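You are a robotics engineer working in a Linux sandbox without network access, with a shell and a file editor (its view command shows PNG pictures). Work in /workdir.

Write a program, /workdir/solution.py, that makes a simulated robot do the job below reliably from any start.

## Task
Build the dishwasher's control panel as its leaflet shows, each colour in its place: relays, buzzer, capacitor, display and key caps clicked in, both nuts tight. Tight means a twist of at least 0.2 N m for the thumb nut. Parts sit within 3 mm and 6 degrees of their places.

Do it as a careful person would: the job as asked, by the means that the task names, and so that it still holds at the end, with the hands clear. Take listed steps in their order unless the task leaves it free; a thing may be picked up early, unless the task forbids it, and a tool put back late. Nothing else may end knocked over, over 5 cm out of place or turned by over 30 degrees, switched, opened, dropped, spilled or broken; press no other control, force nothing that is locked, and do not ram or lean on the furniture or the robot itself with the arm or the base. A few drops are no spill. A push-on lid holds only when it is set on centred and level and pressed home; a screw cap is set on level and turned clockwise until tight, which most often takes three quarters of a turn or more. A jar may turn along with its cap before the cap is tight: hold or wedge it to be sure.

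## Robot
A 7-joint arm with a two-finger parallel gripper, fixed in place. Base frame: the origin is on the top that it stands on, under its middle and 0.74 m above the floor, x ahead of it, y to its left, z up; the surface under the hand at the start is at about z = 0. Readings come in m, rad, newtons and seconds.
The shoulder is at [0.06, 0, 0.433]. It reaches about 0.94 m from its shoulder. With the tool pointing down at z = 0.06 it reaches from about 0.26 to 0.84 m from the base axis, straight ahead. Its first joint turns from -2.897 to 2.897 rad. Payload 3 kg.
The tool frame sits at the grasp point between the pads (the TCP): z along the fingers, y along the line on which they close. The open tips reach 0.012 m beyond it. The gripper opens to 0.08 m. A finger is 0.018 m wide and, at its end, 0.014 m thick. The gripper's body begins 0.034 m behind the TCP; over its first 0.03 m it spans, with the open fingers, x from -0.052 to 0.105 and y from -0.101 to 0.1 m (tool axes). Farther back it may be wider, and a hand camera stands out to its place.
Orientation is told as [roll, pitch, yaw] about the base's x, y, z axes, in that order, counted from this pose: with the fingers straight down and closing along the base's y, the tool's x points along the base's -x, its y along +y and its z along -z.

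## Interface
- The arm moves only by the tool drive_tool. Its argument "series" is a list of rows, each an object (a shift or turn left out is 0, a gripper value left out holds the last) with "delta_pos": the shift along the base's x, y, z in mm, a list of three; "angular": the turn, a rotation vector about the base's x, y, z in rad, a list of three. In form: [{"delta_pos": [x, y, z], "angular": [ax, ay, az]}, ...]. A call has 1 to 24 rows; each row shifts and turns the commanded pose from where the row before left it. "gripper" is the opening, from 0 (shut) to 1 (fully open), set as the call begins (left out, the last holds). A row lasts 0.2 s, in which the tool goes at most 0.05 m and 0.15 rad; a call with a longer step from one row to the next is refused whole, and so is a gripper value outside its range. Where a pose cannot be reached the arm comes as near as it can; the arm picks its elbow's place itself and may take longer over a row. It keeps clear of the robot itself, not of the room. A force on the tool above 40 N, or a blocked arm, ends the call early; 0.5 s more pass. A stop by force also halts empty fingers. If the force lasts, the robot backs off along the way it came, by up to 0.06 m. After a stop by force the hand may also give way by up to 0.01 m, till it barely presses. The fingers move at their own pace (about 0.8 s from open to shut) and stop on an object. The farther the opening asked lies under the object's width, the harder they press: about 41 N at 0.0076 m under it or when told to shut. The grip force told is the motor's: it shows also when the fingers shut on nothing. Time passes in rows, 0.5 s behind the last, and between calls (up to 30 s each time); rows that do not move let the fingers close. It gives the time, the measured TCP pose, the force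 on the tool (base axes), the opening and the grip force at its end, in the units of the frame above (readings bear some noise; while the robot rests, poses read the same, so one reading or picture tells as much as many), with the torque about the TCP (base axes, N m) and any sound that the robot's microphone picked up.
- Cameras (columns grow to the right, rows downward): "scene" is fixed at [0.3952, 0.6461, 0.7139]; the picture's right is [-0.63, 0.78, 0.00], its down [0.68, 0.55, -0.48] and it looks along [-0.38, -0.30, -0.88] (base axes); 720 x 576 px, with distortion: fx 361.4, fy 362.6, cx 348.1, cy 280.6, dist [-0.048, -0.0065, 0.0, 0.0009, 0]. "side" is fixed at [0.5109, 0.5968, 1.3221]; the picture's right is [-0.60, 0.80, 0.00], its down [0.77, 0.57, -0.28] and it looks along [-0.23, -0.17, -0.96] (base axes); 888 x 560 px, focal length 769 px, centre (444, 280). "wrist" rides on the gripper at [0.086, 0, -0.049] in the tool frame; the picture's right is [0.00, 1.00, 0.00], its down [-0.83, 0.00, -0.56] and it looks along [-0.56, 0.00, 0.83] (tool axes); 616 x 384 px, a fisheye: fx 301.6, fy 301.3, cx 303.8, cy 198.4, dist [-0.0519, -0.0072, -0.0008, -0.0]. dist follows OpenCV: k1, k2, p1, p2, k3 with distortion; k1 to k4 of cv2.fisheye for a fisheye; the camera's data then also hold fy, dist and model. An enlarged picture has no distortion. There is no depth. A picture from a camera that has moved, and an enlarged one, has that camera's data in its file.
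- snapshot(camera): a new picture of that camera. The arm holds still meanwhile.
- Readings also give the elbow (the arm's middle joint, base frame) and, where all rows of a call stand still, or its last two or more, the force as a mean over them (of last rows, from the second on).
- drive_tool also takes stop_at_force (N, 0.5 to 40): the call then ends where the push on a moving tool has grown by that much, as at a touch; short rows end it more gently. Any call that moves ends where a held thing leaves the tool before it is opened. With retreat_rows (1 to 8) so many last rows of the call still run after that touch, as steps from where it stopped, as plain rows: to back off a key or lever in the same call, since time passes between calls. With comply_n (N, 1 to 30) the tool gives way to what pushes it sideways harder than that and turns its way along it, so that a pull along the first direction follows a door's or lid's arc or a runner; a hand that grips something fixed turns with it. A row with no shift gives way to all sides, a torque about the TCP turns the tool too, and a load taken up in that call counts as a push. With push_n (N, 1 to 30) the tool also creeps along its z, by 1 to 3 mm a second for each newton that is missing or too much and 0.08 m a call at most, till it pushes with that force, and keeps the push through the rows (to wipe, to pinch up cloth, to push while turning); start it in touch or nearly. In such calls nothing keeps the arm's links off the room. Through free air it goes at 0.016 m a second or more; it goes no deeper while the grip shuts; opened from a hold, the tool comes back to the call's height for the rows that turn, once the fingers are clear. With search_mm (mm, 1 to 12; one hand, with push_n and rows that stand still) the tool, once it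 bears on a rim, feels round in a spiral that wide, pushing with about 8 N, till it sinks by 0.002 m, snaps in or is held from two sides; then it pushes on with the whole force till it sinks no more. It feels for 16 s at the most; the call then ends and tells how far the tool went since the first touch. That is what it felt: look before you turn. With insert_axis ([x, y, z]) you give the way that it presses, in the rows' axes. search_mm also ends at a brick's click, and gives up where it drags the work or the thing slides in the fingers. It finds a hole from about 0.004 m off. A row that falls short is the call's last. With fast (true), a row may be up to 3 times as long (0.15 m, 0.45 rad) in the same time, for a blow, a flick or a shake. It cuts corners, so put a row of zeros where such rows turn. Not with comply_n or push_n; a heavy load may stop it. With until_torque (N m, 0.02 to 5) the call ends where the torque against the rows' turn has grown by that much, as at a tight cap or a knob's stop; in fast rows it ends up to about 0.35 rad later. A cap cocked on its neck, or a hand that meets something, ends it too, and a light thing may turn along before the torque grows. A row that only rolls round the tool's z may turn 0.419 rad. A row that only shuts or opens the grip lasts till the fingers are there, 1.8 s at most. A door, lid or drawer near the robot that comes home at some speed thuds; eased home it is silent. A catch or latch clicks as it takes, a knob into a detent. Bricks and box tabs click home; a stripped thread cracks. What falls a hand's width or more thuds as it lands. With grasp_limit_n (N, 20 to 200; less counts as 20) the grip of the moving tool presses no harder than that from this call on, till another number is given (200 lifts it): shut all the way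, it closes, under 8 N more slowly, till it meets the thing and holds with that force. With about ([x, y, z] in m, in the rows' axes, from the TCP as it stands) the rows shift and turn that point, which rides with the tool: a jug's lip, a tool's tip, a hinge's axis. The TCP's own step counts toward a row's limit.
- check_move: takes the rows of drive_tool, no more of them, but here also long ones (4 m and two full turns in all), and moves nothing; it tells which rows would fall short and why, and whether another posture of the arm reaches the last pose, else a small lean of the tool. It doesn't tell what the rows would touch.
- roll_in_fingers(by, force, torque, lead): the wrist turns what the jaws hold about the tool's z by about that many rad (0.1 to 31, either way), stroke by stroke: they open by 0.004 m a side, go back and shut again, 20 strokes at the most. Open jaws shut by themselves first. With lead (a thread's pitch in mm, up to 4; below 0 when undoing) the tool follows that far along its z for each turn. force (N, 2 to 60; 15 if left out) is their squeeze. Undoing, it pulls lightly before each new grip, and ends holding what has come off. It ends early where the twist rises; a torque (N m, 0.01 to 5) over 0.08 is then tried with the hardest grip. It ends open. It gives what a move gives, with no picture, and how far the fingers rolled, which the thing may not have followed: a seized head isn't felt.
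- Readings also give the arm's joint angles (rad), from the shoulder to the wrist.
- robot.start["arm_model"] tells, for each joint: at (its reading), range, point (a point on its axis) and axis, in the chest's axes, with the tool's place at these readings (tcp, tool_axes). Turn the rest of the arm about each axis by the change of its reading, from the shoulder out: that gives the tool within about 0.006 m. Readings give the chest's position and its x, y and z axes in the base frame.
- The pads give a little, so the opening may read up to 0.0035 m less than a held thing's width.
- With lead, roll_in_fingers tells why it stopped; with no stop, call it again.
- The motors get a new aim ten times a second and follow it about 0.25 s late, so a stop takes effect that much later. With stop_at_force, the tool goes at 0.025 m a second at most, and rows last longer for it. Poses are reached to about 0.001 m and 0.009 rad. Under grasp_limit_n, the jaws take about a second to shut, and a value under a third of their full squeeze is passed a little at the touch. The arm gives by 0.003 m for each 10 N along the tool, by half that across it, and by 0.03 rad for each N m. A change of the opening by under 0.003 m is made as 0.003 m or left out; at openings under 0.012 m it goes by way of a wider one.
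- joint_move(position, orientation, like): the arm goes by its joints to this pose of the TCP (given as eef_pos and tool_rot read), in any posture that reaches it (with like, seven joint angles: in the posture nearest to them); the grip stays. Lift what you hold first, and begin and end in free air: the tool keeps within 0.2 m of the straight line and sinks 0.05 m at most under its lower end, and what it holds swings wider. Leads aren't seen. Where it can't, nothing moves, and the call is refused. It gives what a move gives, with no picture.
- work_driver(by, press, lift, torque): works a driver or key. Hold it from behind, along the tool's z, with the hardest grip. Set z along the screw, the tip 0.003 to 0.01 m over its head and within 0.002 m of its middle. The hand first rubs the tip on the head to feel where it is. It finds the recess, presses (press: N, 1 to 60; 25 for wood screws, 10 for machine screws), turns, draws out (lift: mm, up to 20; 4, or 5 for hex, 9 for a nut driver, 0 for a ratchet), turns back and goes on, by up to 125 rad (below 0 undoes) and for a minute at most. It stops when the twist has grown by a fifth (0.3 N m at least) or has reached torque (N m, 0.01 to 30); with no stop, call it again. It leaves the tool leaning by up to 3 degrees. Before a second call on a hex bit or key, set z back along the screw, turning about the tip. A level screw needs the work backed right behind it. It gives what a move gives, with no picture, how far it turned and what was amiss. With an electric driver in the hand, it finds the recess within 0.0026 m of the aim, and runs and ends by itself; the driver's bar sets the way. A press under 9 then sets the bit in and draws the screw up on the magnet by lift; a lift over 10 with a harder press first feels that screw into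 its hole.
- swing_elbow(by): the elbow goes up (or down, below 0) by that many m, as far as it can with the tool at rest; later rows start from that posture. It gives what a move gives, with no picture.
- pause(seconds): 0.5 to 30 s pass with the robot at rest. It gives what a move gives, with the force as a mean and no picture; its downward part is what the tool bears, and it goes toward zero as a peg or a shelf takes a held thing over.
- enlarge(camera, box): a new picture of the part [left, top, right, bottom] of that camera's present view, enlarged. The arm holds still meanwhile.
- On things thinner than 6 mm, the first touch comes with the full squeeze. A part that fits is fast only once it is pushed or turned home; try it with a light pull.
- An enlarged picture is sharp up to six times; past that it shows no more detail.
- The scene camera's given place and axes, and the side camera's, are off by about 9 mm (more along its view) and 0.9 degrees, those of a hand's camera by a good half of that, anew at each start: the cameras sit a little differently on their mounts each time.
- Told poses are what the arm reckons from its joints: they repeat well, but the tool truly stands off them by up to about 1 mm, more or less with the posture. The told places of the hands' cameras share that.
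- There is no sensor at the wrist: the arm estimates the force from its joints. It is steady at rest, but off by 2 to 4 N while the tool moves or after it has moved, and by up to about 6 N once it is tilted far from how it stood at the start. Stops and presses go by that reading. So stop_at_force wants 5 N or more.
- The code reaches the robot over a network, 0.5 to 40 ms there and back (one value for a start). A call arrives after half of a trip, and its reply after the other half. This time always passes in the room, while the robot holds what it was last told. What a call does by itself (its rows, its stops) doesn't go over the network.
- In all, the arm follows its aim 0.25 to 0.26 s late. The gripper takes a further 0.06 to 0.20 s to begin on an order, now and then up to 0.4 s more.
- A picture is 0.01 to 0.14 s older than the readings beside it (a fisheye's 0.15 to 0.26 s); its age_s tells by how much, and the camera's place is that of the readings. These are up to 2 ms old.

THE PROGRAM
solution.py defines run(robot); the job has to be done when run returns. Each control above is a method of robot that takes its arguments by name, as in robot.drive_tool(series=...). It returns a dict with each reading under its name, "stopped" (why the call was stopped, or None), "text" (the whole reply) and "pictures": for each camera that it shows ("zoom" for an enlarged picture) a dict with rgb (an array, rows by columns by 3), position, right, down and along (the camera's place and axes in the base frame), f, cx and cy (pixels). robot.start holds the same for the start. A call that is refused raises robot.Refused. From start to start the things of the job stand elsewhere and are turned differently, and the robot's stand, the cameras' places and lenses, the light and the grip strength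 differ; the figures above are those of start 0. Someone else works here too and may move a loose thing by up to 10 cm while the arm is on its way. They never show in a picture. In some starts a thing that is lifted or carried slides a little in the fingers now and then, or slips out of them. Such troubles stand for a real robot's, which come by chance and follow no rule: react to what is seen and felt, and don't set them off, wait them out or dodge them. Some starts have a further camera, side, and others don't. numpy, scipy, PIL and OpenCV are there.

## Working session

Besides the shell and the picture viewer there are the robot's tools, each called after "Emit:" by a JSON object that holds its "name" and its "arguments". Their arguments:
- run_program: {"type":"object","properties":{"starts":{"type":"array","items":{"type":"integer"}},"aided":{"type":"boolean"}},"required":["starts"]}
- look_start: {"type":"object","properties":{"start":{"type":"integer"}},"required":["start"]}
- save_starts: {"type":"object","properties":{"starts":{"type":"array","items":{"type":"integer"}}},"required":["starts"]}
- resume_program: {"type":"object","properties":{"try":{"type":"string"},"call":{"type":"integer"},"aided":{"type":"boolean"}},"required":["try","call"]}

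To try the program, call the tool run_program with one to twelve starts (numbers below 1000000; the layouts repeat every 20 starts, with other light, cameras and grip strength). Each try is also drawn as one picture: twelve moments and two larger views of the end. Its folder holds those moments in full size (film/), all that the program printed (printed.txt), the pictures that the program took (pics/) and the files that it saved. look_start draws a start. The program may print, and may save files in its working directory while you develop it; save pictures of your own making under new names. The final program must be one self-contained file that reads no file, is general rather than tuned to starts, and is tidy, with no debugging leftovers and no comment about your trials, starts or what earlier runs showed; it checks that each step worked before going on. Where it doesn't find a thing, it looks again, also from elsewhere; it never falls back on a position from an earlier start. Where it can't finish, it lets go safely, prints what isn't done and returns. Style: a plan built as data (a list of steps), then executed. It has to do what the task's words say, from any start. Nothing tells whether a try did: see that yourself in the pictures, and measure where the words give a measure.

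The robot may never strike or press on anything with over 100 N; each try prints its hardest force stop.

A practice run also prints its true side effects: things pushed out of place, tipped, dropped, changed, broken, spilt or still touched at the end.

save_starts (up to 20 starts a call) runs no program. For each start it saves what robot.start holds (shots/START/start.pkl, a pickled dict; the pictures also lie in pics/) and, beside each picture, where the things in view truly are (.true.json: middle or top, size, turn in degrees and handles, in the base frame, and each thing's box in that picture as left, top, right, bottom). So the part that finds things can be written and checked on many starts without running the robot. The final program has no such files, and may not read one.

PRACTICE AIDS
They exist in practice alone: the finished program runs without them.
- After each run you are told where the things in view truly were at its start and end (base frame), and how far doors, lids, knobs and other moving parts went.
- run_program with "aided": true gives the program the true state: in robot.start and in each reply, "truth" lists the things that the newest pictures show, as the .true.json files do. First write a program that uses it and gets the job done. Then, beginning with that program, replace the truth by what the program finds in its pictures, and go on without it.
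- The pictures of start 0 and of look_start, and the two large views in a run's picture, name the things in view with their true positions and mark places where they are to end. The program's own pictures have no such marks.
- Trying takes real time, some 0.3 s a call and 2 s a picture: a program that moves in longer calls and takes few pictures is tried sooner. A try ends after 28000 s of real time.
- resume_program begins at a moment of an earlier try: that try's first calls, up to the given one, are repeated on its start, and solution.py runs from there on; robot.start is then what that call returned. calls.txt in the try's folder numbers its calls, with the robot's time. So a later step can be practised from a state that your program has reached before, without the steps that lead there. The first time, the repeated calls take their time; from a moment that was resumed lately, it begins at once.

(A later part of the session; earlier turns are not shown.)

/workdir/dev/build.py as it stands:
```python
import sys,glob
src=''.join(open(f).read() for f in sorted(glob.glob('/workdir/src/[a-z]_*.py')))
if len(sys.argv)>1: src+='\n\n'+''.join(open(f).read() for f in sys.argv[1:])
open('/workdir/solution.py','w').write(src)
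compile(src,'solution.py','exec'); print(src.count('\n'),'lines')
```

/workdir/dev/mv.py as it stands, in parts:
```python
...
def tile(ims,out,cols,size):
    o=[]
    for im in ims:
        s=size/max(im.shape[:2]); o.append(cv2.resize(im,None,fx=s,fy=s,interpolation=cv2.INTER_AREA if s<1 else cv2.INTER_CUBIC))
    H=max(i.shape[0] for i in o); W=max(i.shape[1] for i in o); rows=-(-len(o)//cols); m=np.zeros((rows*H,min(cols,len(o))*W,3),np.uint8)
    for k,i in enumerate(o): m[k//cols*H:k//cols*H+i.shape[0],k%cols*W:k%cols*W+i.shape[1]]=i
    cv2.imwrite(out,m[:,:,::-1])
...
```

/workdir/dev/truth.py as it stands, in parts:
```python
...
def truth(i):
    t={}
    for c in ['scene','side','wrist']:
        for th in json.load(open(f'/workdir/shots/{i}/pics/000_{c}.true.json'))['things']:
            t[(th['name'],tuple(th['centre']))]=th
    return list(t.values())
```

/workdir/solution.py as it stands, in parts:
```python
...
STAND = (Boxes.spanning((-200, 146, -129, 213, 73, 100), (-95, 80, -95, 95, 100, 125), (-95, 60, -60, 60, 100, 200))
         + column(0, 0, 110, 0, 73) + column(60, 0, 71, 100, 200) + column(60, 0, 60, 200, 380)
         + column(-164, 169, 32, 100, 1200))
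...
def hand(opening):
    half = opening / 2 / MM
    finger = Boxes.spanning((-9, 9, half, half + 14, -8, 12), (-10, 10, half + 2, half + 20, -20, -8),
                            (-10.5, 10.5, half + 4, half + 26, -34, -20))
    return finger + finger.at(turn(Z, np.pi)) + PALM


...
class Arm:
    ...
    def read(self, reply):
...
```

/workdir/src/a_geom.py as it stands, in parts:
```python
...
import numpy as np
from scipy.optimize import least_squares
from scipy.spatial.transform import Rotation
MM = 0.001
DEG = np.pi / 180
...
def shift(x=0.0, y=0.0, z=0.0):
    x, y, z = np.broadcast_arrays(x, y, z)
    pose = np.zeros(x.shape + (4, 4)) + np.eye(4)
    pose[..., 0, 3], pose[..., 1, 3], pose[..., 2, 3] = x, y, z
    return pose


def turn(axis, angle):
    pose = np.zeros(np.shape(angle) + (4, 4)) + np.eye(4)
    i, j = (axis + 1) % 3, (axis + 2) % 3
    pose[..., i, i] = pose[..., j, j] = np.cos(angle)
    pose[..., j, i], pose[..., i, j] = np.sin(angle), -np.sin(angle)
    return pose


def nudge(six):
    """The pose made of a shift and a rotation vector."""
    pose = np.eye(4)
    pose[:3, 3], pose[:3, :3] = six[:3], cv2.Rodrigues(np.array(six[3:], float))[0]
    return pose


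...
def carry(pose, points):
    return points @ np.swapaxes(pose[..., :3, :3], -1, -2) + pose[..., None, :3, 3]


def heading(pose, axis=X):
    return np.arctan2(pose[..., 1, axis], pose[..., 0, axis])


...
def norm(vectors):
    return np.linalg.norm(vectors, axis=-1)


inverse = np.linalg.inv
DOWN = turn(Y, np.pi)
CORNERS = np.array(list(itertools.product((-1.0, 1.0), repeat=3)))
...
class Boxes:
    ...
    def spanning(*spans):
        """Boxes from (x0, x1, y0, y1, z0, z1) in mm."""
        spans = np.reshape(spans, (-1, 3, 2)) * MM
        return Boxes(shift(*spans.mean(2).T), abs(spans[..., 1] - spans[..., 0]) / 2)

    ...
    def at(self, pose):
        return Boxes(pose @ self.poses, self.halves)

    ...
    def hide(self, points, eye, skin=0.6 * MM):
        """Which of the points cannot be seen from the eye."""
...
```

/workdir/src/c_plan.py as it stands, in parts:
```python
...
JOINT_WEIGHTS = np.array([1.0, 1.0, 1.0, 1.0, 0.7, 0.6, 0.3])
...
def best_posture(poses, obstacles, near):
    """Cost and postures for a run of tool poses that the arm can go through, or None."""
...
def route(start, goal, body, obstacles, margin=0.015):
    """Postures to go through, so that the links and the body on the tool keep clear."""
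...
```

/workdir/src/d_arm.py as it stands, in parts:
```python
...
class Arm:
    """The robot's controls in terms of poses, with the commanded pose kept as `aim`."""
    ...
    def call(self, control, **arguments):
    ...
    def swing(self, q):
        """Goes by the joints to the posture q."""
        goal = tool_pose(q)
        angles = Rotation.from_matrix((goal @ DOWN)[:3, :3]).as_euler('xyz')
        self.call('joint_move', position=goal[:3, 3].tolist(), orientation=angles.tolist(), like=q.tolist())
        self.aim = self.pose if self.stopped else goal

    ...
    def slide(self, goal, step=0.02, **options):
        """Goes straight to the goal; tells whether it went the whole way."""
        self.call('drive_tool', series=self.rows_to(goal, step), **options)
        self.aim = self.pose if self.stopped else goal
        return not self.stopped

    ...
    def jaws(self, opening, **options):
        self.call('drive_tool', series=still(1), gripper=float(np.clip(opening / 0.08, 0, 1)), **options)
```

```bash
cd /workdir; git init -q 2>/dev/null; mv src/c_plan.py src/c_route.py; cat > src/e_view.py <<'E'


# ---------------------------------------------------------------- pictures and outline fitting

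def camera_pose(picture):
    pose = shift(*picture['position'])
    u, _, vt = np.linalg.svd(np.array([picture['right'], picture['down'], picture['along']]).T)
    pose[:3, :3] = u @ vt
    return pose


def to_pixels(local, picture):
    """Pixel places of points that are given in the camera's axes."""
    flat = local[..., :2] / np.maximum(local[..., 2:], 1e-4)
    if picture.get('model') == 'fisheye':
        aside = norm(local[..., :2])[..., None] + 1e-12
        angle = np.minimum(np.arctan2(aside, local[..., 2:]), 1.5)
        flat = local[..., :2] / aside * angle * np.polyval([*picture['dist'][::-1], 1], angle ** 2)
    return flat * [picture['f'], picture.get('fy', picture['f'])] + [picture['cx'] - 0.5, picture['cy'] - 0.5]


def sample(image, pixels):
    pixels = pixels.astype(np.float32).clip(-1e4, 1e4)
    return cv2.remap(image, pixels[..., 0], pixels[..., 1], cv2.INTER_LINEAR, borderMode=cv2.BORDER_REPLICATE)


class View:
    """A picture of the hand camera, with the boxes that may hide things in it."""

    def __init__(self, picture, tool, correction, screens):
        self.picture, self.tool, self.screens = picture, tool, screens
        self.image = cv2.GaussianBlur(picture['rgb'].astype(np.float32), (0, 0), 0.9)
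        self.lens = inverse(tool) @ camera_pose(picture)
        self.correct(correction)

    def correct(self, correction):
        self.camera = self.tool @ correction @ self.lens
        self.eye = self.camera[:3, 3]

    def project(self, points):
        return to_pixels((points - self.eye) @ self.camera[:3, :3], self.picture)

    def within(self, pixels, rim=3):
        size = np.array(self.image.shape[1::-1])
        return ((pixels > rim) & (pixels < size - rim) & (norm(pixels - size / 2) < 0.48 * size[0] * (
            1 if 'model' in self.picture else 2))[..., None]).all(-1)

    def sees(self, points):
        return self.within(self.project(points)) & ~self.screens.hide(points, self.eye, -1.5 * MM)

    def ground(self, pixels, z=0.0):
        """Where the rays through these pixels of an undistorted picture meet the height z."""
        flat = (pixels + 0.5 - [self.picture['cx'], self.picture['cy']]) / self.picture['f']
        rays = np.concatenate([flat, np.ones_like(flat[..., :1])], -1) @ self.camera[:3, :3].T
        return self.eye + rays * (z - self.eye[Z]) / np.minimum(rays[..., 2:], -1e-3)

    def scale(self, point):
        """Pixels for each metre at this point."""
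        return self.picture['f'] / max((point - self.eye) @ self.camera[:3, Z], 0.03)


def ring(x, y, radius, z, count=24):
    """Points and tangents on a level circle; sizes in mm."""
    a = np.arange(count) * 2 * np.pi / count
    return np.c_[(x + radius * np.cos(a)) * MM, (y + radius * np.sin(a)) * MM, 0 * a + z * MM,
                 -np.sin(a), np.cos(a), 0 * a]


def frame(x, y, length, width, z, spacing=5):
    """Points and tangents on a level rectangle; sizes in mm."""
    corners = np.array([(x + a * length / 2, y + b * width / 2, z) for a, b in ((-1, -1), (1, -1), (1, 1), (-1, 1))])
    edges = []
    for a, b in zip(corners, np.roll(corners, -1, 0)):
        span = norm(b - a)
        shares = np.linspace(2, span - 2, int(span / spacing) + 2)[:, None] / span
        edges.append(np.c_[(a + (b - a) * shares) * MM, 0 * shares + (b - a) / span])
    return np.vstack(edges)


@dataclass
class Trace:
    """A shape's outline in one view: body points, their pixels and the normals there."""
    view: View
    points: np.ndarray
    pixels: np.ndarray
    normals: np.ndarray
    offsets: np.ndarray = None
    scores: np.ndarray = None

    def scan(self, image, reach):
        """The image along each normal, averaged a little along the outline."""
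        self.offsets = np.arange(-reach, reach + 1.0)
        lines = self.pixels[:, None] + self.normals[:, None] * self.offsets[:, None]
        along = self.normals[:, None, ::-1] * [1.5, -1.5]
        return (sample(image, lines - along) + sample(image, lines) + sample(image, lines + along)) / 3

    def moved(self, pose):
        return ((self.view.project(carry(pose, self.points)) - self.pixels) * self.normals).sum(-1)

    def peaks(self, spread):
        """The offset and the score of the best peak near each point."""
        s = self.scores
        peak = np.pad((s[:, 1:-1] >= s[:, 2:]) & (s[:, 1:-1] > s[:, :-2]), ((0, 0), (1, 1)))
        k = np.argmax(s * peak * np.exp(-0.5 * (self.offsets / spread) ** 2), 1).clip(1, s.shape[1] - 2)
        i = np.arange(len(s))
        a, b, c = s[i, k - 1], s[i, k], s[i, k + 1]
        return self.offsets[k] + (0.5 * (a - c) / np.minimum(a - 2 * b + c, -1e-6)).clip(-1, 1), b * peak[i, k]


def blur_rows(rows, sigma):
    return cv2.GaussianBlur(rows, (2 * int(3 * sigma) + 3, 1), sigma, borderType=cv2.BORDER_REPLICATE)


@dataclass
class Drawing:
    """A large thing, known in pictures by its edges."""
    boxes: Boxes
    edges: np.ndarray

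    def trace(self, view, pose, reach):
        world = carry(pose, self.edges[:, :3])
        seen = view.sees(world) & ~self.boxes.at(pose).hide(world, view.eye)
        if seen.sum() < 8:
            return None
        pixels = view.project(world[seen])
        along = view.project(world[seen] + self.edges[seen, 3:] @ pose[:3, :3].T * 1e-4) - pixels
        trace = Trace(view, self.edges[seen, :3], pixels, along[:, ::-1] * [1, -1] / norm(along)[:, None])
        pixel_reach = reach * view.scale(world[seen].mean(0))
        slope = norm(np.gradient(trace.scan(view.image, int(pixel_reach) + 4), axis=1))
        trace.scores = blur_rows(slope / (slope + 5), max(pixel_reach / 8, 0.6))
        return trace


@dataclass
class Solid:
    """A small convex thing of one colour, known in pictures by its silhouette."""
    boxes: Boxes
    hull: np.ndarray

    def silhouette(self, view, pose):
        pixels = view.project(carry(pose, self.hull)).astype(np.float32)
        order = cv2.convexHull(pixels, returnPoints=False)[:, 0]
        return self.hull[order], pixels[order]

    def cover(self, view, pose, grow=0.0):
        """Mask of the pixels that the thing covers, grown by some pixels."""
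        mask = np.zeros(view.image.shape[:2], np.uint8)
        cv2.fillConvexPoly(mask, np.round(self.silhouette(view, pose)[1]).clip(-9999, 9999).astype(np.int32), 1)
        if grow < 0:
            return cv2.distanceTransform(mask, cv2.DIST_L2, 3) > -grow
        return cv2.distanceTransform(1 - mask, cv2.DIST_L2, 3) <= grow

    def likeness(self, view, pose):
        """For each pixel the chance that its colour is the thing's rather than that of what is round it."""
        size = view.scale(pose[:3, 3]) * self.boxes.halves.min()
        inside = self.cover(view, pose, -0.2 * size) & view.open
        around = self.cover(view, pose, 1.3 * size) & ~self.cover(view, pose, 0.25 * size)
        shares = []
        for mask in (inside, around):
            counts = np.bincount(view.bins[mask], minlength=np.prod(COLOUR_BINS)).reshape(COLOUR_BINS)
            shares.append(gaussian_filter(counts / max(mask.sum(), 1), 0.9).ravel())
        return (shares[0] / (shares[0] + shares[1] + 1e-6)).astype(np.float32)[view.bins]

    def trace(self, view, pose, reach):
        points, pixels = (np.vstack([v, v[:1]]) for v in self.silhouette(view, pose))
        run = np.r_[0, np.cumsum(norm(np.diff(pixels, axis=0)))]
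        marks = np.linspace(0, run[-1], 80, endpoint=False)
        points = np.stack([np.interp(marks, run, v) for v in points.T], 1)
        along = np.diff(pixels, axis=0)[np.searchsorted(run, marks, 'right') - 1]
        normals = along[:, ::-1] * [1, -1] / norm(along)[:, None]
        seen = view.sees(carry(pose, points))
        if seen.sum() < 8:
            return None
        trace = Trace(view, points[seen], view.project(carry(pose, points[seen])), normals[seen])
        pixel_reach = reach * view.scale(pose[:3, 3])
        sigma = max(pixel_reach / 4, 1.0)
        inside = blur_rows(trace.scan(self.likeness(view, pose), int(1.5 * pixel_reach) + 5), sigma)
        trace.scores = np.maximum(-np.gradient(inside, axis=1) * sigma * 2.5, 0)
        return trace


def slopes(function, count):
    """The value of a function at zero and its derivatives there."""
    value = function(np.zeros(count))
    return value, np.stack([(function(step) - value) / 1e-5 for step in 1e-5 * np.eye(count)], 1)


def robust_step(misses, jacobian, weights, spread, prior, drift):
    """The change of the unknowns that explains most of the misses and keeps near what was expected."""
    step = np.zeros(len(prior))
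    for width in spread * np.array([2, 1.4, 1, 0.7, 0.5, 0.5]):
        w = weights / (1 + ((misses - jacobian @ step) / width) ** 2)
        step = np.linalg.solve(jacobian.T @ (jacobian * w[:, None]) + np.diag(prior ** -2.0),
                               jacobian.T @ (w * misses) - drift / prior ** 2)
    return step


def fit(shape, views, pose, play, reach, axes=np.eye(4)):
    """Moves a shape till its outline lies on the pictures; gives the pose and the share that matches.

    play is how far the pose may be off, as shifts along and turns about the given axes.
    """
    play = np.maximum(play, 1e-6)
    pivot = shift(*pose[:3, 3]) @ shift(*-axes[:3, 3]) @ axes
    placed = lambda six: pivot @ nudge(six) @ inverse(pivot) @ pose
    chance = np.random.default_rng(0)
    total, spread = np.zeros(6), play
    finest = max(0.8 * MM, 2 / max(view.scale(pose[:3, 3]) for view in views))
    for stage in [reach, *(r for r in reach * 0.5 ** np.arange(6) if r > finest), finest, finest]:
        traces = [t for t in (shape.trace(view, placed(total), stage) for view in views) if t]
        if not traces:
            return pose, 0.0
        jacobian = slopes(lambda six: np.concatenate([t.moved(placed(total + six)) for t in traces]), 6)[1]
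        pixel_stage = stage * traces[0].view.scale(pose[:3, 3])
        if stage > finest:
            steps = chance.normal(size=(1500, 6)) * spread * chance.choice([0.3, 1.0], (1500, 1))
            moves = np.split(steps @ jacobian.T, np.cumsum([len(t.points) for t in traces]), 1)
            score = sum(t.scores[np.arange(len(t.points)), np.rint(m - t.offsets[0]).astype(int).clip(
                0, len(t.offsets) - 1)].sum(1) for t, m in zip(traces, moves)) / len(jacobian)
            total = total + steps[np.argmax(score - 0.004 * (((total + steps) / play) ** 2).sum(1))]
            spread = spread * 0.6
        else:
            misses, weights = np.concatenate([t.peaks(pixel_stage) for t in traces], 1)
            total = total + robust_step(misses, jacobian, weights, pixel_stage / 2, play, total)
    return placed(total), float(np.mean((abs(misses) < 0.75 * pixel_stage) & (weights > 0.25)))
E
cat > src/f_things.py <<'E'


# ---------------------------------------------------------------- the things (mm, in the panel's axes)

STUDS = ((-118, -4), (118, 18))
STUD_TOP = 63.5
KEYS = [(-22 + 30 * k, -22) for k in range(5)]
RELAYS = [(-94 + 30 * k, 21) for k in range(3)]


def block(x, y, length, width, z0, z1):
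    return x - length / 2, x + length / 2, y - width / 2, y + width / 2, z0, z1


HOUSING = Drawing(
    Boxes.spanning(block(0, 0, 300, 120, 0, 5.8), *(block(0, s * 48.5, 270, 3, 0, 24) for s in (-1, 1)),
                   *(block(s * 133.5, 0, 3, 100, 0, 24) for s in (-1, 1)),
                   *(block(0, s * 36, 200, 6, 0, 18) for s in (-1, 1)), *(block(*s, 8, 8, 0, STUD_TOP) for s in STUDS)),
    np.vstack([frame(0, 0, 300, 120, 5.8, 8), frame(0, 0, 270, 100, 24, 8), frame(0, 0, 264, 94, 24, 8),
               *(frame(0, s * 36, 200, 6, 18, 10) for s in (-1, 1)),
               *(ring(*s, 3, STUD_TOP, 16) for s in STUDS), *(ring(*s, 8, 18, 16) for s in STUDS)]))
BOARD = Drawing(
    Boxes.spanning(block(0, 0, 256, 88, 0, 2.5), block(4, 17, 26, 28, 0, 23.7), block(-64, 21, 85, 33, 0, 7.5),
                   block(-72, -22, 55, 27, 0, 8.6), block(46, 21, 27, 27, 0, 7.5), block(83, 21, 19, 19, 0, 9.6),
                   *(block(*key, 14, 12, 0, 14.5) for key in KEYS)),
    np.vstack([frame(0, 0, 256, 88, 2.5, 8), frame(4, 17, 26, 28, 23.7), *(ring(*s, 4.7, 2.5) for s in STUDS),
               *(frame(*key, 14, 12, 14.5) for key in KEYS), ring(46, 21, 11.3, 7.5), ring(46, 21, 13.85, 7.5),
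               ring(83, 21, 7.3, 9.6), ring(83, 21, 9.85, 9.6),
               *(frame(*relay, 20.8 + w, 28.8 + w, 7.5) for relay in RELAYS for w in (0, 4)),
               *(frame(-72, -22, 50.8 + w, 22.8 + w, 8.6) for w in (0, 4))]))
FASCIA = Drawing(
    Boxes.spanning(block(0, 0, 270, 100, 0, 27), block(0, 16, 80, 14, 0, 41)),
    np.vstack([frame(0, 0, 270, 100, 27, 8), frame(0, 0, 270, 100, 0, 12), frame(0, 16, 80, 14, 41),
               frame(-72, -22, 48, 20, 27), *(frame(*key, 20.8, 16.8, 27, 4) for key in KEYS),
               *(ring(*s, 4.5, 27) for s in STUDS)]))


def rounded_box(size, edge):
    half = np.array(size) / 2
    tips = np.vstack([np.eye(3), (1 - np.eye(3)) * 0.5 ** 0.5, np.full((1, 3), 3 ** -0.5)])
    hull = (CORNERS[:, None] * (half - edge + edge * tips)).reshape(-1, 3)
    return Solid(Boxes(np.eye(4)[None], half[None] * MM), hull * MM)


def turned(*profile):
    """A solid of revolution from (radius, z) pairs."""
    half = abs(np.array(profile)).max(0)[[0, 0, 1]]
    return Solid(Boxes(np.eye(4)[None], half[None] * MM), np.vstack([ring(0, 0, r, z, 32)[:, :3] for r, z in profile]))


RELAY = rounded_box((20, 28, 21), 1)
DISPLAY = rounded_box((50, 22, 24), 0.3)
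KEY_CAP = rounded_box((20, 16, 28), 1.5)
BUZZER = turned((11, 7.5), (10.5, 8), (11, -7.5), (10.5, -8))
CAPACITOR = turned((5.5, 10.5), (7, 9), (7, -9), (5.5, -10.5))
NUT = turned((13.3, 7.5), (13.3, -0.5), (8, -7.5))
LEAFLET = Boxes.spanning((-210, 210, 0, 327, -150, 0)).at(shift(0, 0.234) @ turn(X, 54 * DEG))
E
sed -i 's/^from scipy.optimize import least_squares/from scipy.ndimage import gaussian_filter/' src/a_geom.py
cat > src/g_find.py <<'E'


# ---------------------------------------------------------------- finding things

COLOUR_BINS = (24, 40, 40)


def shades(image):
    """Brightness, redness and blueness on a log scale."""
    red, green, blue = np.moveaxis(np.log(image + 6), -1, 0)
    return np.stack([(red + green + blue) / 3, red - green, blue - green], -1)


def top_view(view, centre, half, cell, z):
    """The picture laid flat at height z: shades, and which cells were really seen."""
    steps = np.arange(-half, half, cell)
    points = shift(centre[X] + steps[None], centre[Y] + steps[:, None], z)[..., :3, 3]
    coarse = points[::3, ::3]
    seen = view.sees(coarse.reshape(-1, 3)).reshape(coarse.shape[:2]).astype(np.uint8)
    seen = cv2.resize(cv2.erode(seen, np.ones((2, 2))), points.shape[:2], interpolation=cv2.INTER_NEAREST)
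    return points, shades(sample(view.image, view.project(points))), seen > 0


def find_slabs(points, member, seen, size, count=3):
    """Poses of the rectangles of this size that best fill the member cells and leave a free rim."""
    cell = points[0, 1, X] - points[0, 0, X]
    inner = np.round(np.array(size) / cell).astype(int) | 1
    outer = inner + 2 * round(0.012 / cell)
    maps = np.dstack([member & seen, seen]).astype(np.float32)
    middle = (np.array(member.shape) - 1) / 2
    found = []
    for yaw in np.arange(0, 180, 3):
        warp = cv2.getRotationMatrix2D(middle.tolist(), float(yaw), 1)
        turned_maps = cv2.warpAffine(maps, warp, member.shape)
        inside, whole = (cv2.boxFilter(turned_maps, -1, box.tolist(), normalize=False, borderType=cv2.BORDER_CONSTANT)
                         for box in (inner, outer))
        rim = whole - inside
        score = (inside[..., 0] / (0.7 * inside[..., 1] + 0.3 * inner.prod())
                 - (rim[..., 0] + 30) / (rim[..., 1] + 30))
        row, col = np.unravel_index(np.argmax(score), score.shape)
        x, y = points[0, 0, :2] + cell * (cv2.invertAffineTransform(warp) @ [col, row, 1])
        found.append((score[row, col], shift(x, y) @ turn(Z, yaw * DEG)))
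    best = []
    for score, pose in sorted(found, key=lambda f: -f[0]):
        if score > 0.3 and all(norm(pose[:2, 3] - other[:2, 3]) > 0.08 for _, other in best):
            best.append((score, pose))
    return best[:count]


def calibrate(views, panel, correction):
    """The housing's pose and the camera's true seat on the hand, from pictures of the housing."""
    mount = views[0].lens
    starts = [fit(HOUSING, [view], panel, [0.006, 0.006, 0.004, 0.01, 0.01, 0.02], 0.012)[0] for view in views]
    prior = np.array([0.1, 0.1, 2e-4, 2e-4, 2e-4, 1] + [0.005] * 3 + [0.01] * 3)
    total = np.zeros(12)
    for reach in np.array([1.5, 1.5, 1.2, 1.0, 1.0]) * MM:
        traces = [t for t in (HOUSING.trace(view, start, reach) for view, start in zip(views, starts)) if t]
        peaks, weights = np.concatenate([t.peaks(1.5) for t in traces], 1)

        def moved(step):
            for view in views:
                view.correct(correction @ mount @ nudge((total + step)[6:]) @ inverse(mount))
            return np.concatenate([t.moved(panel @ nudge((total + step)[:6])) for t in traces])

        for _ in range(2):
            now, jacobian = slopes(moved, 12)
            total = total + robust_step(peaks - now, jacobian, weights, max(np.median(abs(peaks - now)), 1), prior, total)
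        misses = peaks - moved(np.zeros(12))
        starts = [panel @ nudge(total[:6])] * len(views)
    return starts[0], correction @ mount @ nudge(total[6:]) @ inverse(mount), np.mean(abs(misses) < 1)
E
cat > dev/t2.py <<'E'
exec(open('/workdir/solution.py').read())
import pickle,glob,time,sys
sys.path.insert(0,'/workdir/dev'); from mv import tile
np.set_printoptions(precision=2,suppress=True,linewidth=170)
ims=[]; res={}
for d in sorted(glob.glob('/workdir/runs/01[34]_start*')):
    V=[(n,View(p,T,np.eye(4),hand(.08).at(T)+STAND)) for n,T,q,p in pickle.load(open(d+'/views.pkl','rb'))]
    v=V[0][1]; t=time.time()
    pts,sh,seen=top_view(v,v.eye,.65,.004,.012)
    near=seen&(norm(pts[...,:2]-v.eye[:2])<.35); table=np.median(sh[near],0)
    sh=sh-table; dark=(sh[...,0]+0.8*-sh[...,2]<-.6)
    c=find_slabs(pts,dark,seen,(.305,.125))
    r=[(*fit(HOUSING,[v],p@turn(Z,a),[.008,.008,.005,0,0,.04],.02),s) for s,p in c for a in (0,np.pi)]
    print(d[-12:],table,[(p[:2,3].round(3).tolist(),round(heading(p)/DEG),round(m,2),round(float(s),2)) for p,m,s in r],round(time.time()-t,1))
    ims.append(np.dstack([dark*255,seen*100,(sh[...,0]*100+128).clip(0,255)]).astype(np.uint8))
    cal=[v for n,v in V if n=='calz']; P=c[0][1]; t=time.time()
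    o=[calibrate(cal,P@turn(Z,a),np.eye(4)) if [v.correct(np.eye(4)) for v in cal] else 0 for a in (0,np.pi)]
    for P,C,m in o:
        M=cal[0].lens; x=inverse(M)@C@M
        print('   ',len(cal),P[:3,3]*1000,round(heading(P)/DEG,2),x[:3,3]*1000,Rotation.from_matrix(x[:3,:3]).as_rotvec()*1000,round(m,3),round(time.time()-t,1))
    res[d]=max(o,key=lambda r:r[2])
pickle.dump(res,open('/workdir/dev/cal.pkl','wb'))
tile(ims,'/workdir/pics/m1.png',4,330)
E
python3 dev/build.py; python3 dev/t2.py
```

```text
739 lines
s/013_start1 [ 4.58  0.04 -0.15] [([0.181, -0.172], 45, 0.75, 0.86), ([0.181, -0.172], -135, 0.79, 0.86), ([0.666, -0.451], 111, 0.3, 0.33), ([0.663, -0.438], -69, 0.32, 0.33)] 0.7
    6 [ 171.65 -170.68    0.06] 45.11 [-0.22 -4.37  0.32] [8.99 3.15 2.77] 0.87 1.5
    6 [ 171.62 -170.71    0.08] -134.97 [-0.11 -4.39  0.41] [8.92 2.89 4.23] 0.938 1.5
/013_start17 [ 4.33  0.07 -0.2 ] [([0.099, -0.246], 45, 0.8, 0.83), ([0.099, -0.246], -135, 0.83, 0.83), ([-0.318, -0.81], 105, 0.46, 0.37), ([-0.316, -0.809], -76, 0.44, 0.37), ([0.252, 0.02], 135, 0.41, 0.37), ([0.253, 0.021], -46, 0.36, 0.37)] 0.7Traceback (most recent call last):
  File "/workdir/dev/t2.py", line 17, in <module>
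    o=[calibrate(cal,P@turn(Z,a),np.eye(4)) if [v.correct(np.eye(4)) for v in cal] else 0 for a in (0,np.pi)]
       ~~~~~~~~~^^^^^^^^^^^^^^^^^^^^^^^^^^^
  File "<string>", line 727, in calibrate
ValueError: need at least one array to concatenate
```

```bash
cd /workdir; sed -i 's/hand(.08).at(T)/hand(.08)[:9].at(T)/' dev/t2.py; python3 dev/t2.py | cut -c1-200
```

```text
s/013_start1 [ 4.58  0.04 -0.15] [([0.181, -0.172], 45, 0.75, 0.86), ([0.181, -0.172], -135, 0.79, 0.86), ([0.666, -0.451], 111, 0.3, 0.33), ([0.663, -0.438], -69, 0.32, 0.33)] 0.6
    6 [ 171.65 -170.68    0.06] 45.11 [-0.22 -4.37  0.32] [8.99 3.15 2.77] 0.87 1.3
    6 [ 171.62 -170.71    0.08] -134.97 [-0.11 -4.39  0.41] [8.92 2.89 4.23] 0.938 1.3
/013_start17 [ 4.33  0.07 -0.2 ] [([0.099, -0.246], 45, 0.8, 0.83), ([0.099, -0.246], -135, 0.83, 0.83), ([-0.318, -0.81], 105, 0.46, 0.37), ([-0.316, -0.809], -76, 0.44, 0.37), ([0.252, 0.02], 135, 0
    6 [ 101.27 -242.38   -0.21] 45.16 [ 3.69 -1.49 -7.64] [ 0.16 -2.07 -0.44] 0.879 1.4
    6 [ 101.23 -242.41   -0.19] -134.96 [ 3.64 -1.47 -7.54] [ 0.21 -1.92  1.61] 0.958 1.4
/014_start10 [ 4.64  0.11 -0.23] [([0.25, -0.303], 89, 0.77, 0.65), ([0.25, -0.303], -91, 0.82, 0.65), ([0.231, 0.009], 82, 0.33, 0.42), ([0.232, 0.027], -98, 0.3, 0.42)] 0.5
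    6 [ 244.56 -300.79    0.19] 89.99 [-3.55 -5.05 19.21] [ 9.64  4.25 -8.81] 0.844 1.3
    6 [ 244.56 -300.83    0.18] -90.04 [-3.53 -5.19 19.23] [ 9.15  4.2  -8.25] 0.9 1.3
/014_start14 [ 4.74  0.11 -0.22] [([0.242, -0.099], 45, 0.71, 0.87), ([0.242, -0.099], -135, 0.77, 0.87)] 0.4
    6 [ 243.2  -100.89   -0.19] 44.72 [-4.57 -2.11  5.97] [-3.4   3.68  5.72] 0.862 1.3
    6 [ 243.32 -101.08   -0.17] -135.39 [-4.39 -2.11  5.92] [-3.44  3.07  7.73] 0.929 1.3
/014_start15 [ 4.76  0.11 -0.21] [([0.246, 0.104], 90, 0.74, 0.88), ([0.246, 0.104], -90, 0.8, 0.88), ([0.233, -0.587], -1, 0.44, 0.38), ([0.232, -0.585], 179, 0.41, 0.38), ([0.336, -0.586], 179, 0.36
    6 [242.4  100.17  -0.56] 90.94 [ 1.29 -3.72 -4.41] [ -4.39 -13.69 -19.65] 0.847 1.4
    6 [242.42 100.15  -0.56] -89.08 [ 1.29 -3.72 -4.31] [ -4.44 -13.8  -19.18] 0.933 1.4
/014_start19 [ 4.75  0.07 -0.16] [([0.143, 0.355], 90, 0.8, 0.89), ([0.143, 0.355], -90, 0.81, 0.89)] 0.4
    6 [141.78 349.71   0.  ] 90.58 [ 2.   -4.04 10.81] [ 6.45 -5.05 -4.12] 0.884 1.4
    6 [141.78 349.73   0.04] -89.38 [ 1.95 -4.06 10.85] [ 6.38 -4.86 -4.8 ] 0.961 1.4
s/014_start5 [ 4.7   0.07 -0.2 ] [([0.245, 0.26], 89, 0.72, 0.79), ([0.245, 0.26], -91, 0.72, 0.79), ([0.161, 0.169], -2, 0.45, 0.35), ([0.16, 0.169], 178, 0.44, 0.35)] 0.5
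    6 [242.11 250.29   0.23] 89.93 [ 2.14 -3.22  1.82] [15.21 -2.34 -6.61] 0.87 1.3
    6 [242.18 250.26   0.24] -90.16 [ 2.17 -3.19  1.9 ] [15.28 -2.37 -5.15] 0.935 1.3
s/014_start7 [ 4.73  0.11 -0.29] [([0.244, -0.198], 90, 0.89, 0.89), ([0.244, -0.198], -90, 0.9, 0.89), ([0.207, 0.184], 109, 0.54, 0.48), ([0.206, 0.181], -72, 0.46, 0.48), ([0.743, 0.239], 56, 0.3, 
    6 [ 243.18 -198.8    -0.04] 89.84 [-1.72  0.8   6.08] [3.74 1.64 2.5 ] 0.891 1.4
    6 [ 243.18 -198.8    -0.03] -90.15 [-1.75  0.71  6.15] [3.42 1.77 2.31] 0.953 1.4
```

```bash
cd /workdir; cat > dev/t3.py <<'E'
exec(open('/workdir/solution.py').read())
import pickle,glob,time,sys
sys.path.insert(0,'/workdir/dev'); from mv import tile
np.set_printoptions(precision=2,suppress=True,linewidth=170)
res=pickle.load(open('/workdir/dev/cal.pkl','rb')); ims=[]
for d,(P,C,m) in res.items():
    V=[View(p,T,C,hand(.08)[:9].at(T)+STAND) for n,T,q,p in pickle.load(open(d+'/views.pkl','rb')) if n=='calz']
    P2,C2,m2=calibrate(V,P,C); M=V[0].lens; x=inverse(M)@C2@M; res[d]=(P2,C2,m2)
    print(d[-8:],(P2-P)[:3,3]*1000,x[:3,3]*1000,Rotation.from_matrix(x[:3,:3]).as_rotvec()*1000,round(m2,3),end=' | ')
    e=[fit(HOUSING,[v],P2,[.002,.002,.002,0,0,.01],.001) for v in V]
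    print('per view sd',np.std([np.r_[p[:3,3]*1000,heading(p)*1000] for p,_ in e],0),end=' f:')
    f0=V[0].picture['f']; o=[]
    for s in (.99,.995,1,1.005,1.01):
        for v in V: v.picture['f']=f0*s
        P3,C3,m3=calibrate(V,P2,C2); tr=[HOUSING.trace(v,P3,.001) for v in V]; o.append(np.median(abs(np.concatenate([t.peaks(1.5)[0] for t in tr]))))
    print(np.array(o))
pickle.dump(res,open('/workdir/dev/cal.pkl','wb'))
E
python3 dev/t3.py
```

```text
3_start1 [-0.   -0.01  0.04] [-0.11 -4.37  0.37] [8.97 2.9  4.79] 0.939 | per view sd [0.11 0.07 0.22 0.3 ] f:[0.18 0.18 0.19 0.2  0.21]
_start17 [-0.    0.01 -0.09] [ 3.67 -1.49 -7.46] [ 0.16 -1.99  1.78] 0.958 | per view sd [0.05 0.07 0.19 0.17] f:[0.17 0.17 0.18 0.18 0.19]
_start10 [ 0.01 -0.    0.07] [-3.55 -5.18 19.17] [ 9.15  4.24 -9.68] 0.9 | per view sd [0.11 0.32 0.21 0.45] f:[0.23 0.23 0.23 0.24 0.24]
_start14 [ 0.08 -0.08 -0.11] [-4.43 -2.15  6.01] [-3.54  3.2   9.01] 0.932 | per view sd [0.19 0.11 0.12 0.32] f:[0.21 0.22 0.23 0.23 0.23]
_start15 [-0.1   0.01 -0.34] [ 1.29 -3.74 -3.99] [ -4.44 -13.82 -23.91] 0.935 | per view sd [0.14 0.25 0.18 0.62] f:[0.26 0.26 0.27 0.27 0.28]
_start19 [-0.    0.    0.01] [ 1.95 -4.05 10.84] [ 6.42 -4.89 -5.5 ] 0.962 | per view sd [0.11 0.08 0.11 0.37] f:[0.2  0.2  0.21 0.21 0.22]
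4_start5 [-0.03  0.02  0.15] [ 2.14 -3.14  1.77] [15.45 -2.27 -5.95] 0.936 | per view sd [0.16 0.07 0.13 0.38] f:[0.28 0.28 0.29 0.29 0.3 ]
4_start7 [-0.   -0.01 -0.02] [-1.76  0.73  6.17] [3.49 1.81 2.69] 0.952 | per view sd [0.04 0.12 0.14 0.24] f:[0.2  0.2  0.2  0.21 0.21]
```

```bash
cd /workdir; cat > dev/t3.py <<'E'
exec(open('/workdir/solution.py').read())
import pickle,glob,time,sys
np.set_printoptions(precision=2,suppress=True,linewidth=170)
res=pickle.load(open('/workdir/dev/cal.pkl','rb')); ims=[]
for d,(P,C,m) in res.items():
    V=[View(p,T,np.eye(4),hand(.08)[:9].at(T)+STAND) for n,T,q,p in pickle.load(open(d+'/views.pkl','rb')) if n in('calz','surveyz')][::-1]
    C=np.eye(4)
    for k in range(2):
        P,C,m2=calibrate(V,P,C); M=V[0].lens; x=inverse(M)@C@M; res[d]=(P,C,m2)
        print(d[-8:],P[:3,3]*1000,round(heading(P)/DEG,2),x[:3,3]*1000,Rotation.from_matrix(x[:3,:3]).as_rotvec()*1000,round(m2,3))
pickle.dump(res,open('/workdir/dev/cal.pkl','wb'))
E
python3 dev/t3.py
```

```text
3_start1 [ 171.62 -170.73    0.14] -135.0 [-0.05 -4.3   0.32] [9.23 2.67 4.68] 0.933
3_start1 [ 171.62 -170.73    0.15] -135.0 [-0.05 -4.3   0.32] [9.23 2.68 4.68] 0.934
_start17 [ 101.26 -242.4    -0.28] -135.0 [ 3.6  -1.   -7.46] [ 1.87 -1.77  2.31] 0.947
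_start17 [ 101.26 -242.4    -0.27] -135.0 [ 3.62 -1.01 -7.47] [ 1.84 -1.82  2.32] 0.947
_start10 [ 244.63 -298.94    0.24] -89.8 [-5.2  -3.83 16.61] [ 12.79  10.45 -10.51] 0.675
_start10 [ 244.56 -300.8     0.21] -89.92 [-3.77 -5.28 19.17] [  8.79   4.97 -10.3 ] 0.899
_start14 [ 242.82 -100.53   -0.19] -134.97 [-4.62 -1.87  6.17] [-2.58  3.88  0.37] 0.93
_start14 [ 242.82 -100.53   -0.15] -134.97 [-4.63 -1.88  6.14] [-2.61  3.91  0.35] 0.93
_start15 [242.55  99.98  -0.94] -89.97 [ 0.18 -2.76 -4.02] [-0.92 -9.79 -3.68] 0.905
_start15 [242.55  99.97  -0.96] -89.97 [ 0.22 -2.75 -4.01] [-0.88 -9.92 -3.65] 0.905
_start19 [141.79 349.68   0.04] -89.98 [ 2.42 -4.02 10.86] [ 6.5  -6.36  5.75] 0.947
_start19 [141.79 349.68   0.02] -89.98 [ 2.44 -4.01 10.88] [ 6.54 -6.4   5.77] 0.948
4_start5 [241.97 250.32   0.42] -89.93 [ 2.25 -3.34  1.75] [14.68 -2.75 -9.34] 0.927
4_start5 [241.97 250.32   0.43] -89.93 [ 2.25 -3.33  1.73] [14.71 -2.77 -9.35] 0.925
4_start7 [ 243.18 -198.73   -0.05] -89.92 [-1.64  0.63  6.15] [ 3.08  1.36 -1.75] 0.944
4_start7 [ 243.18 -198.73   -0.06] -89.92 [-1.65  0.64  6.16] [ 3.12  1.39 -1.77] 0.945
```

```bash
cd /workdir; cat > dev/data.py <<'E'
import pickle,glob,time,sys
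sys.path.insert(0,'/workdir/dev'); from mv import tile; from truth import truth
np.set_printoptions(precision=2,suppress=True,linewidth=170)
CAL=pickle.load(open('/workdir/dev/cal.pkl','rb'))
def shape_of(n):
    for k,s in (('relay',RELAY),('display',DISPLAY),('key cap',KEY_CAP),('buzzer',BUZZER),('capacitor',CAPACITOR),('nut',NUT),('board',BOARD),('fascia',FASCIA)):
        if k in n: return s
def true_pose(t):
    s=shape_of(t['name']); P=shift(*t['centre'][:2])@turn(Z,t['yaw']*DEG)
    if isinstance(s,Drawing): return P
    if t['tilt']: return P@shift(z=s.boxes.halves[0,1])@turn(X,np.pi/2)
    return P@shift(z=s.boxes.halves[0,2])
def load(d,names=('calz','surveyz')):
    P,C,m=CAL[d]
    return P,[View(p,T,C,hand(.08)[:9].at(T)+STAND+LEAFLET.at(P)+HOUSING.boxes.at(P)) for n,T,q,p in pickle.load(open(d+'/views.pkl','rb')) if n in names],[t for t in truth(int(d.split('start')[-1])) if shape_of(t['name'])]
E
cat > dev/t4.py <<'E'
exec(open('/workdir/solution.py').read()+open('/workdir/dev/data.py').read())
S={}
for d in CAL:
    P,V,T=load(d); tabs=[]
    for v in V:
        sh=shades(v.image); px=np.stack(np.meshgrid(np.arange(4,616,8),np.arange(4,616,8)),-1).reshape(-1,2); g=v.ground(px); ok=v.sees(g)
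        tab=np.median(sh[px[ok,1],px[ok,0]],0); tabs.append(tab)
        S.setdefault('table',[]).append(sh[px[ok,1],px[ok,0]][::20]-tab)
        for t in T:
            s=shape_of(t['name']); p=true_pose(t)
            if isinstance(s,Drawing):
                pts=carry(p,np.random.uniform([-.12,-.04,0],[.12,.04,0],(300,3))+[0,0,.027 if s is FASCIA else .0025]); pts=pts[v.sees(pts)]
                if len(pts)>50: S.setdefault(t['name'],[]).append(sample(sh,v.project(pts)[None])[0]-tab)
                continue
            if v.sees(carry(p,s.hull)).mean()<1: continue
            m=s.cover(v,p,-2.5)
            if m.sum()>5: S.setdefault(t['name'],[]).append(sh[m]-tab)
    print(d[-8:],np.mean(tabs,0),np.std(tabs,0))
im=np.full((800,1600,3),255,np.uint8)
col={'cir':(0,110,0),'pan':(200,200,200),'bla':(40,40,40),'blu':(255,60,0),'ora':(0,140,255),'dis':(200,200,0),'rou':(100,0,100),'bro':(20,60,120),'red':(0,0,255),'whi':(150,150,150),'yel':(0,230,230),'pur':(200,0,160),'gre':(0,220,0),'thu':(0,150,170),'tab':(160,190,255)}
for n,L in S.items():
    M=np.array([np.median(a,0) for a in L]); print(f'{n:16}',len(L),np.percentile(M,3,0),np.median(M,0),np.percentile(M,97,0))
    A=np.vstack(L); A=A[np.random.choice(len(A),1500)]
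    for a in A:
        cv2.circle(im,(int(300+a[1]*250),int(400-a[2]*250)),1,col[n[:3]],-1); cv2.circle(im,(int(1250+a[0]*200),int(400-a[2]*250)),1,col[n[:3]],-1)
cv2.imwrite('/workdir/pics/m1.png',im)
E
python3 dev/t4.py
```

```text
3_start1 [ 4.7   0.04 -0.14] [0.03 0.   0.  ]
_start17 [ 4.53  0.07 -0.2 ] [0.07 0.   0.  ]
_start10 [ 4.76  0.11 -0.22] [0.1  0.   0.01]
_start14 [ 4.79  0.11 -0.23] [0.03 0.   0.  ]
_start15 [ 4.77  0.11 -0.21] [0.06 0.   0.  ]
_start19 [ 4.82  0.07 -0.18] [0.04 0.   0.  ]
4_start5 [ 4.68  0.08 -0.21] [0.06 0.   0.  ]
4_start7 [ 4.79  0.12 -0.29] [0.07 0.   0.  ]
table            72 [-0.02 -0.   -0.  ] [-0.  0. -0.] [0.02 0.   0.  ]
circuit board    40 [-1.49 -0.99 -0.37] [-1.07 -0.74 -0.27] [-0.42 -0.4   0.07]
black relay      34 [-1.59 -0.17  0.05] [-1.11 -0.12  0.23] [-0.66 -0.01  0.28]
orange relay     19 [-0.78  0.42 -0.84] [-0.48  0.48 -0.73] [-0.33  0.55 -0.41]
round buzzer     40 [-1.53 -0.15  0.06] [-1.05 -0.12  0.2 ] [-0.73 -0.02  0.24]
brown capacitor  37 [-1.    0.31 -0.07] [-0.77  0.41 -0.01] [-0.66  0.48  0.05]
yellow key cap   58 [-0.57  0.06 -1.36] [-0.25  0.07 -0.94] [-0.09  0.1  -0.66]
panel fascia     38 [-0.03 -0.13  0.19] [ 0.14 -0.11  0.21] [ 0.3  -0.1   0.22]
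display module   26 [-1.65 -0.31  0.12] [-0.87 -0.18  0.24] [-0.41 -0.07  0.28]
red key cap      29 [-0.8   0.74  0.04] [-0.6   0.86  0.14] [-0.41  1.02  0.2 ]
white key cap    26 [ 0.13 -0.1   0.17] [ 0.28 -0.1   0.18] [ 0.37 -0.09  0.19]
purple key cap   39 [-0.56  0.11  0.69] [-0.38  0.16  0.75] [-0.23  0.28  0.87]
thumb nut        62 [-0.83  0.07 -1.05] [-0.45  0.11 -0.87] [ 0.01  0.17 -0.74]
green key cap    55 [-0.81 -0.95 -0.41] [-0.54 -0.8  -0.25] [-0.34 -0.71 -0.19]
blue relay       21 [-0.78 -0.65  0.68] [-0.52 -0.56  0.75] [-0.38 -0.5   0.81]
```

View /workdir/pics/m1.png

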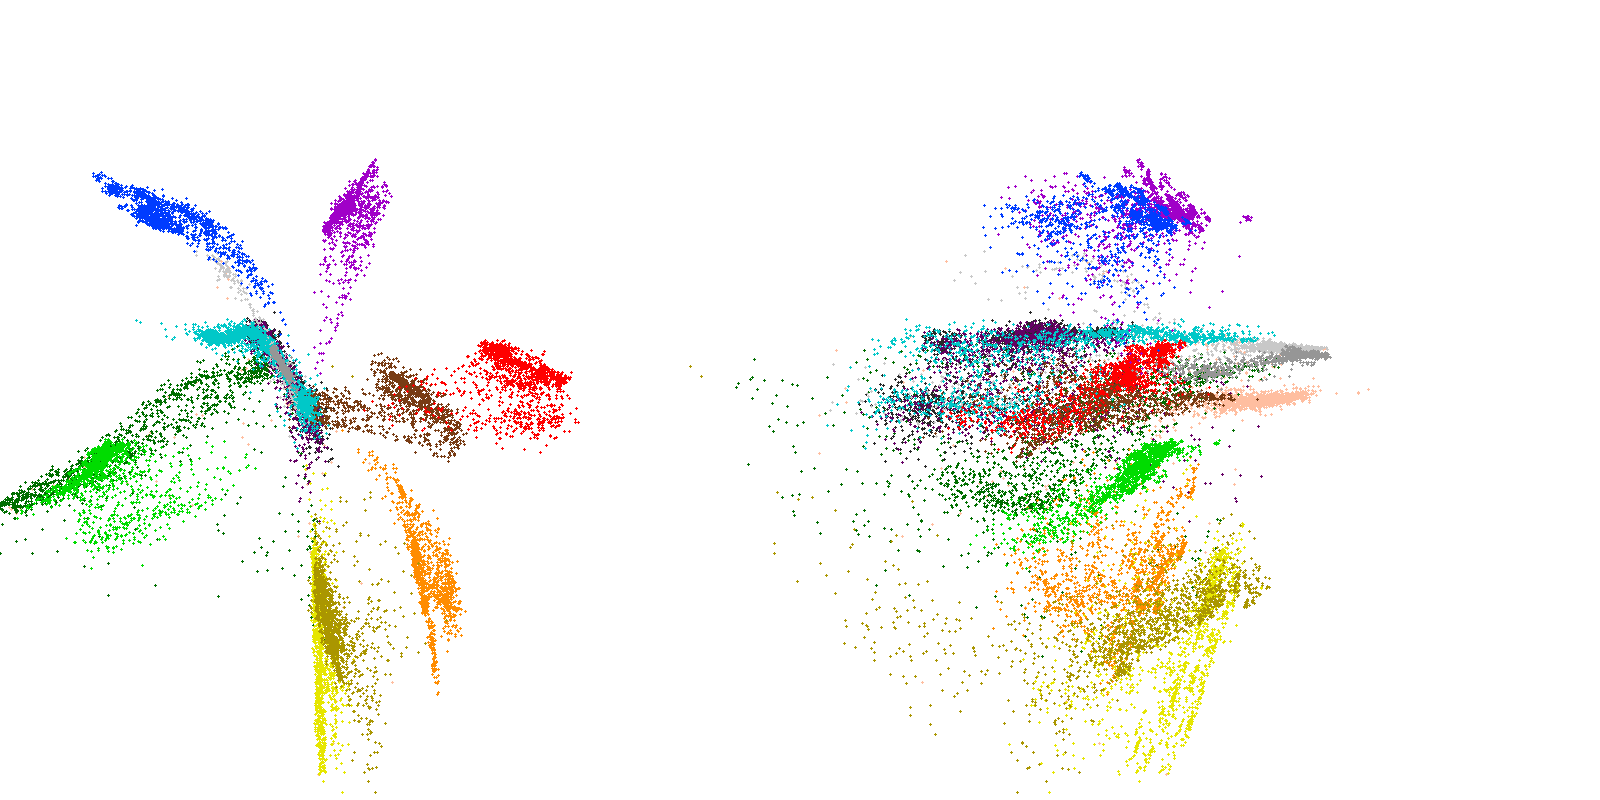

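```bash
cd /workdir; cat > dev/x3.py <<'E'
np.set_printoptions(precision=3,suppress=True,linewidth=170)
def run(robot):
    a=Arm(robot); obst=STAND+Boxes.spanning((-700,700,-700,900,0,70),(470,700,140,560,0,270))
    sc=robot.start['pictures']['scene']
    def go(T,ob=obst):
        b=best_posture([T],ob,a.q)
        for q in route(a.q,b[1][0],hand(.08),ob):
            n=int(abs((q-a.q)*JOINT_WEIGHTS).max()/1.0)+1
            for w in np.linspace(a.q,q,n+1)[1:]: a.swing(w)
    def show(half):
        c=np.array([.42,-.12,.36]); d=sc['position']-c
        R=turn(Z,np.arctan2(d[1],d[0])+np.pi)@turn(Y,1.55)@DOWN
        go(shift(*c)@R); a.call('pause',seconds=.5)
        p=to_pixels((c-sc['position'])@camera_pose(sc)[:3,:3],sc)
        a.call('enlarge',camera='scene',box=[int(p[0]-half),int(p[1]-half),int(p[0]+half),int(p[1]+half)])
    for xy,yaw,w,z,half in (((.37+.0014,-.05-.016),5,.014,.042,150),((.28,.589),58,.028,.018,45),((.329,.202),0,.027,.016,45)):
        T=shift(*xy,z)@turn(Z,yaw*DEG)@DOWN
        go(shift(z=.1)@T); a.jaws(w+.016); a.slide(T,.004,stop_at_force=8); a.jaws(0); print(a.gap,a.pose[:3,3]); a.slide(shift(z=.15)@T,.01)
        a.call('snapshot',camera='wrist')
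        show(half); print(a.gap,a.stopped)
        go(shift(z=.15)@T); a.slide(T,.004,stop_at_force=8); a.jaws(w+.016); a.slide(shift(z=.1)@T)
    # guard margins at the plate
    def probe(name,T,d):
        go(shift(z=.1)@T,STAND); a.slide(T); 
        t=a.call('check_move',series=[{'delta_pos':list(d)}]*24)['text']; print(name,a.pose[:3,3],a.q,t[:150]); a.slide(shift(z=.1)@T)
    probe('palm side z.06',shift(.2,-.08,.06)@turn(Z,np.pi)@DOWN@shift(0,0,0),(-2,0,0)) if 0 else 0
    probe('palm over plate',shift(.07,-.2,.10)@turn(Z,0)@DOWN,(0,0,-2))
    probe('palm end',shift(.0,-.27,.05)@turn(Z,0)@DOWN,(0,2,0))
    probe('black box',shift(.0,-.22,.04)@turn(Z,np.pi/2)@DOWN,(0,2,0))
    probe('link0',shift(.26,.02,.10)@turn(Z,np.pi)@DOWN,(-4,0,0))
    probe('link0 palm',shift(.28,.0,.10)@turn(Z,np.pi/2)@DOWN,(-3,0,0))
E
python3 dev/build.py dev/x3.py
```

```text
772 lines
```

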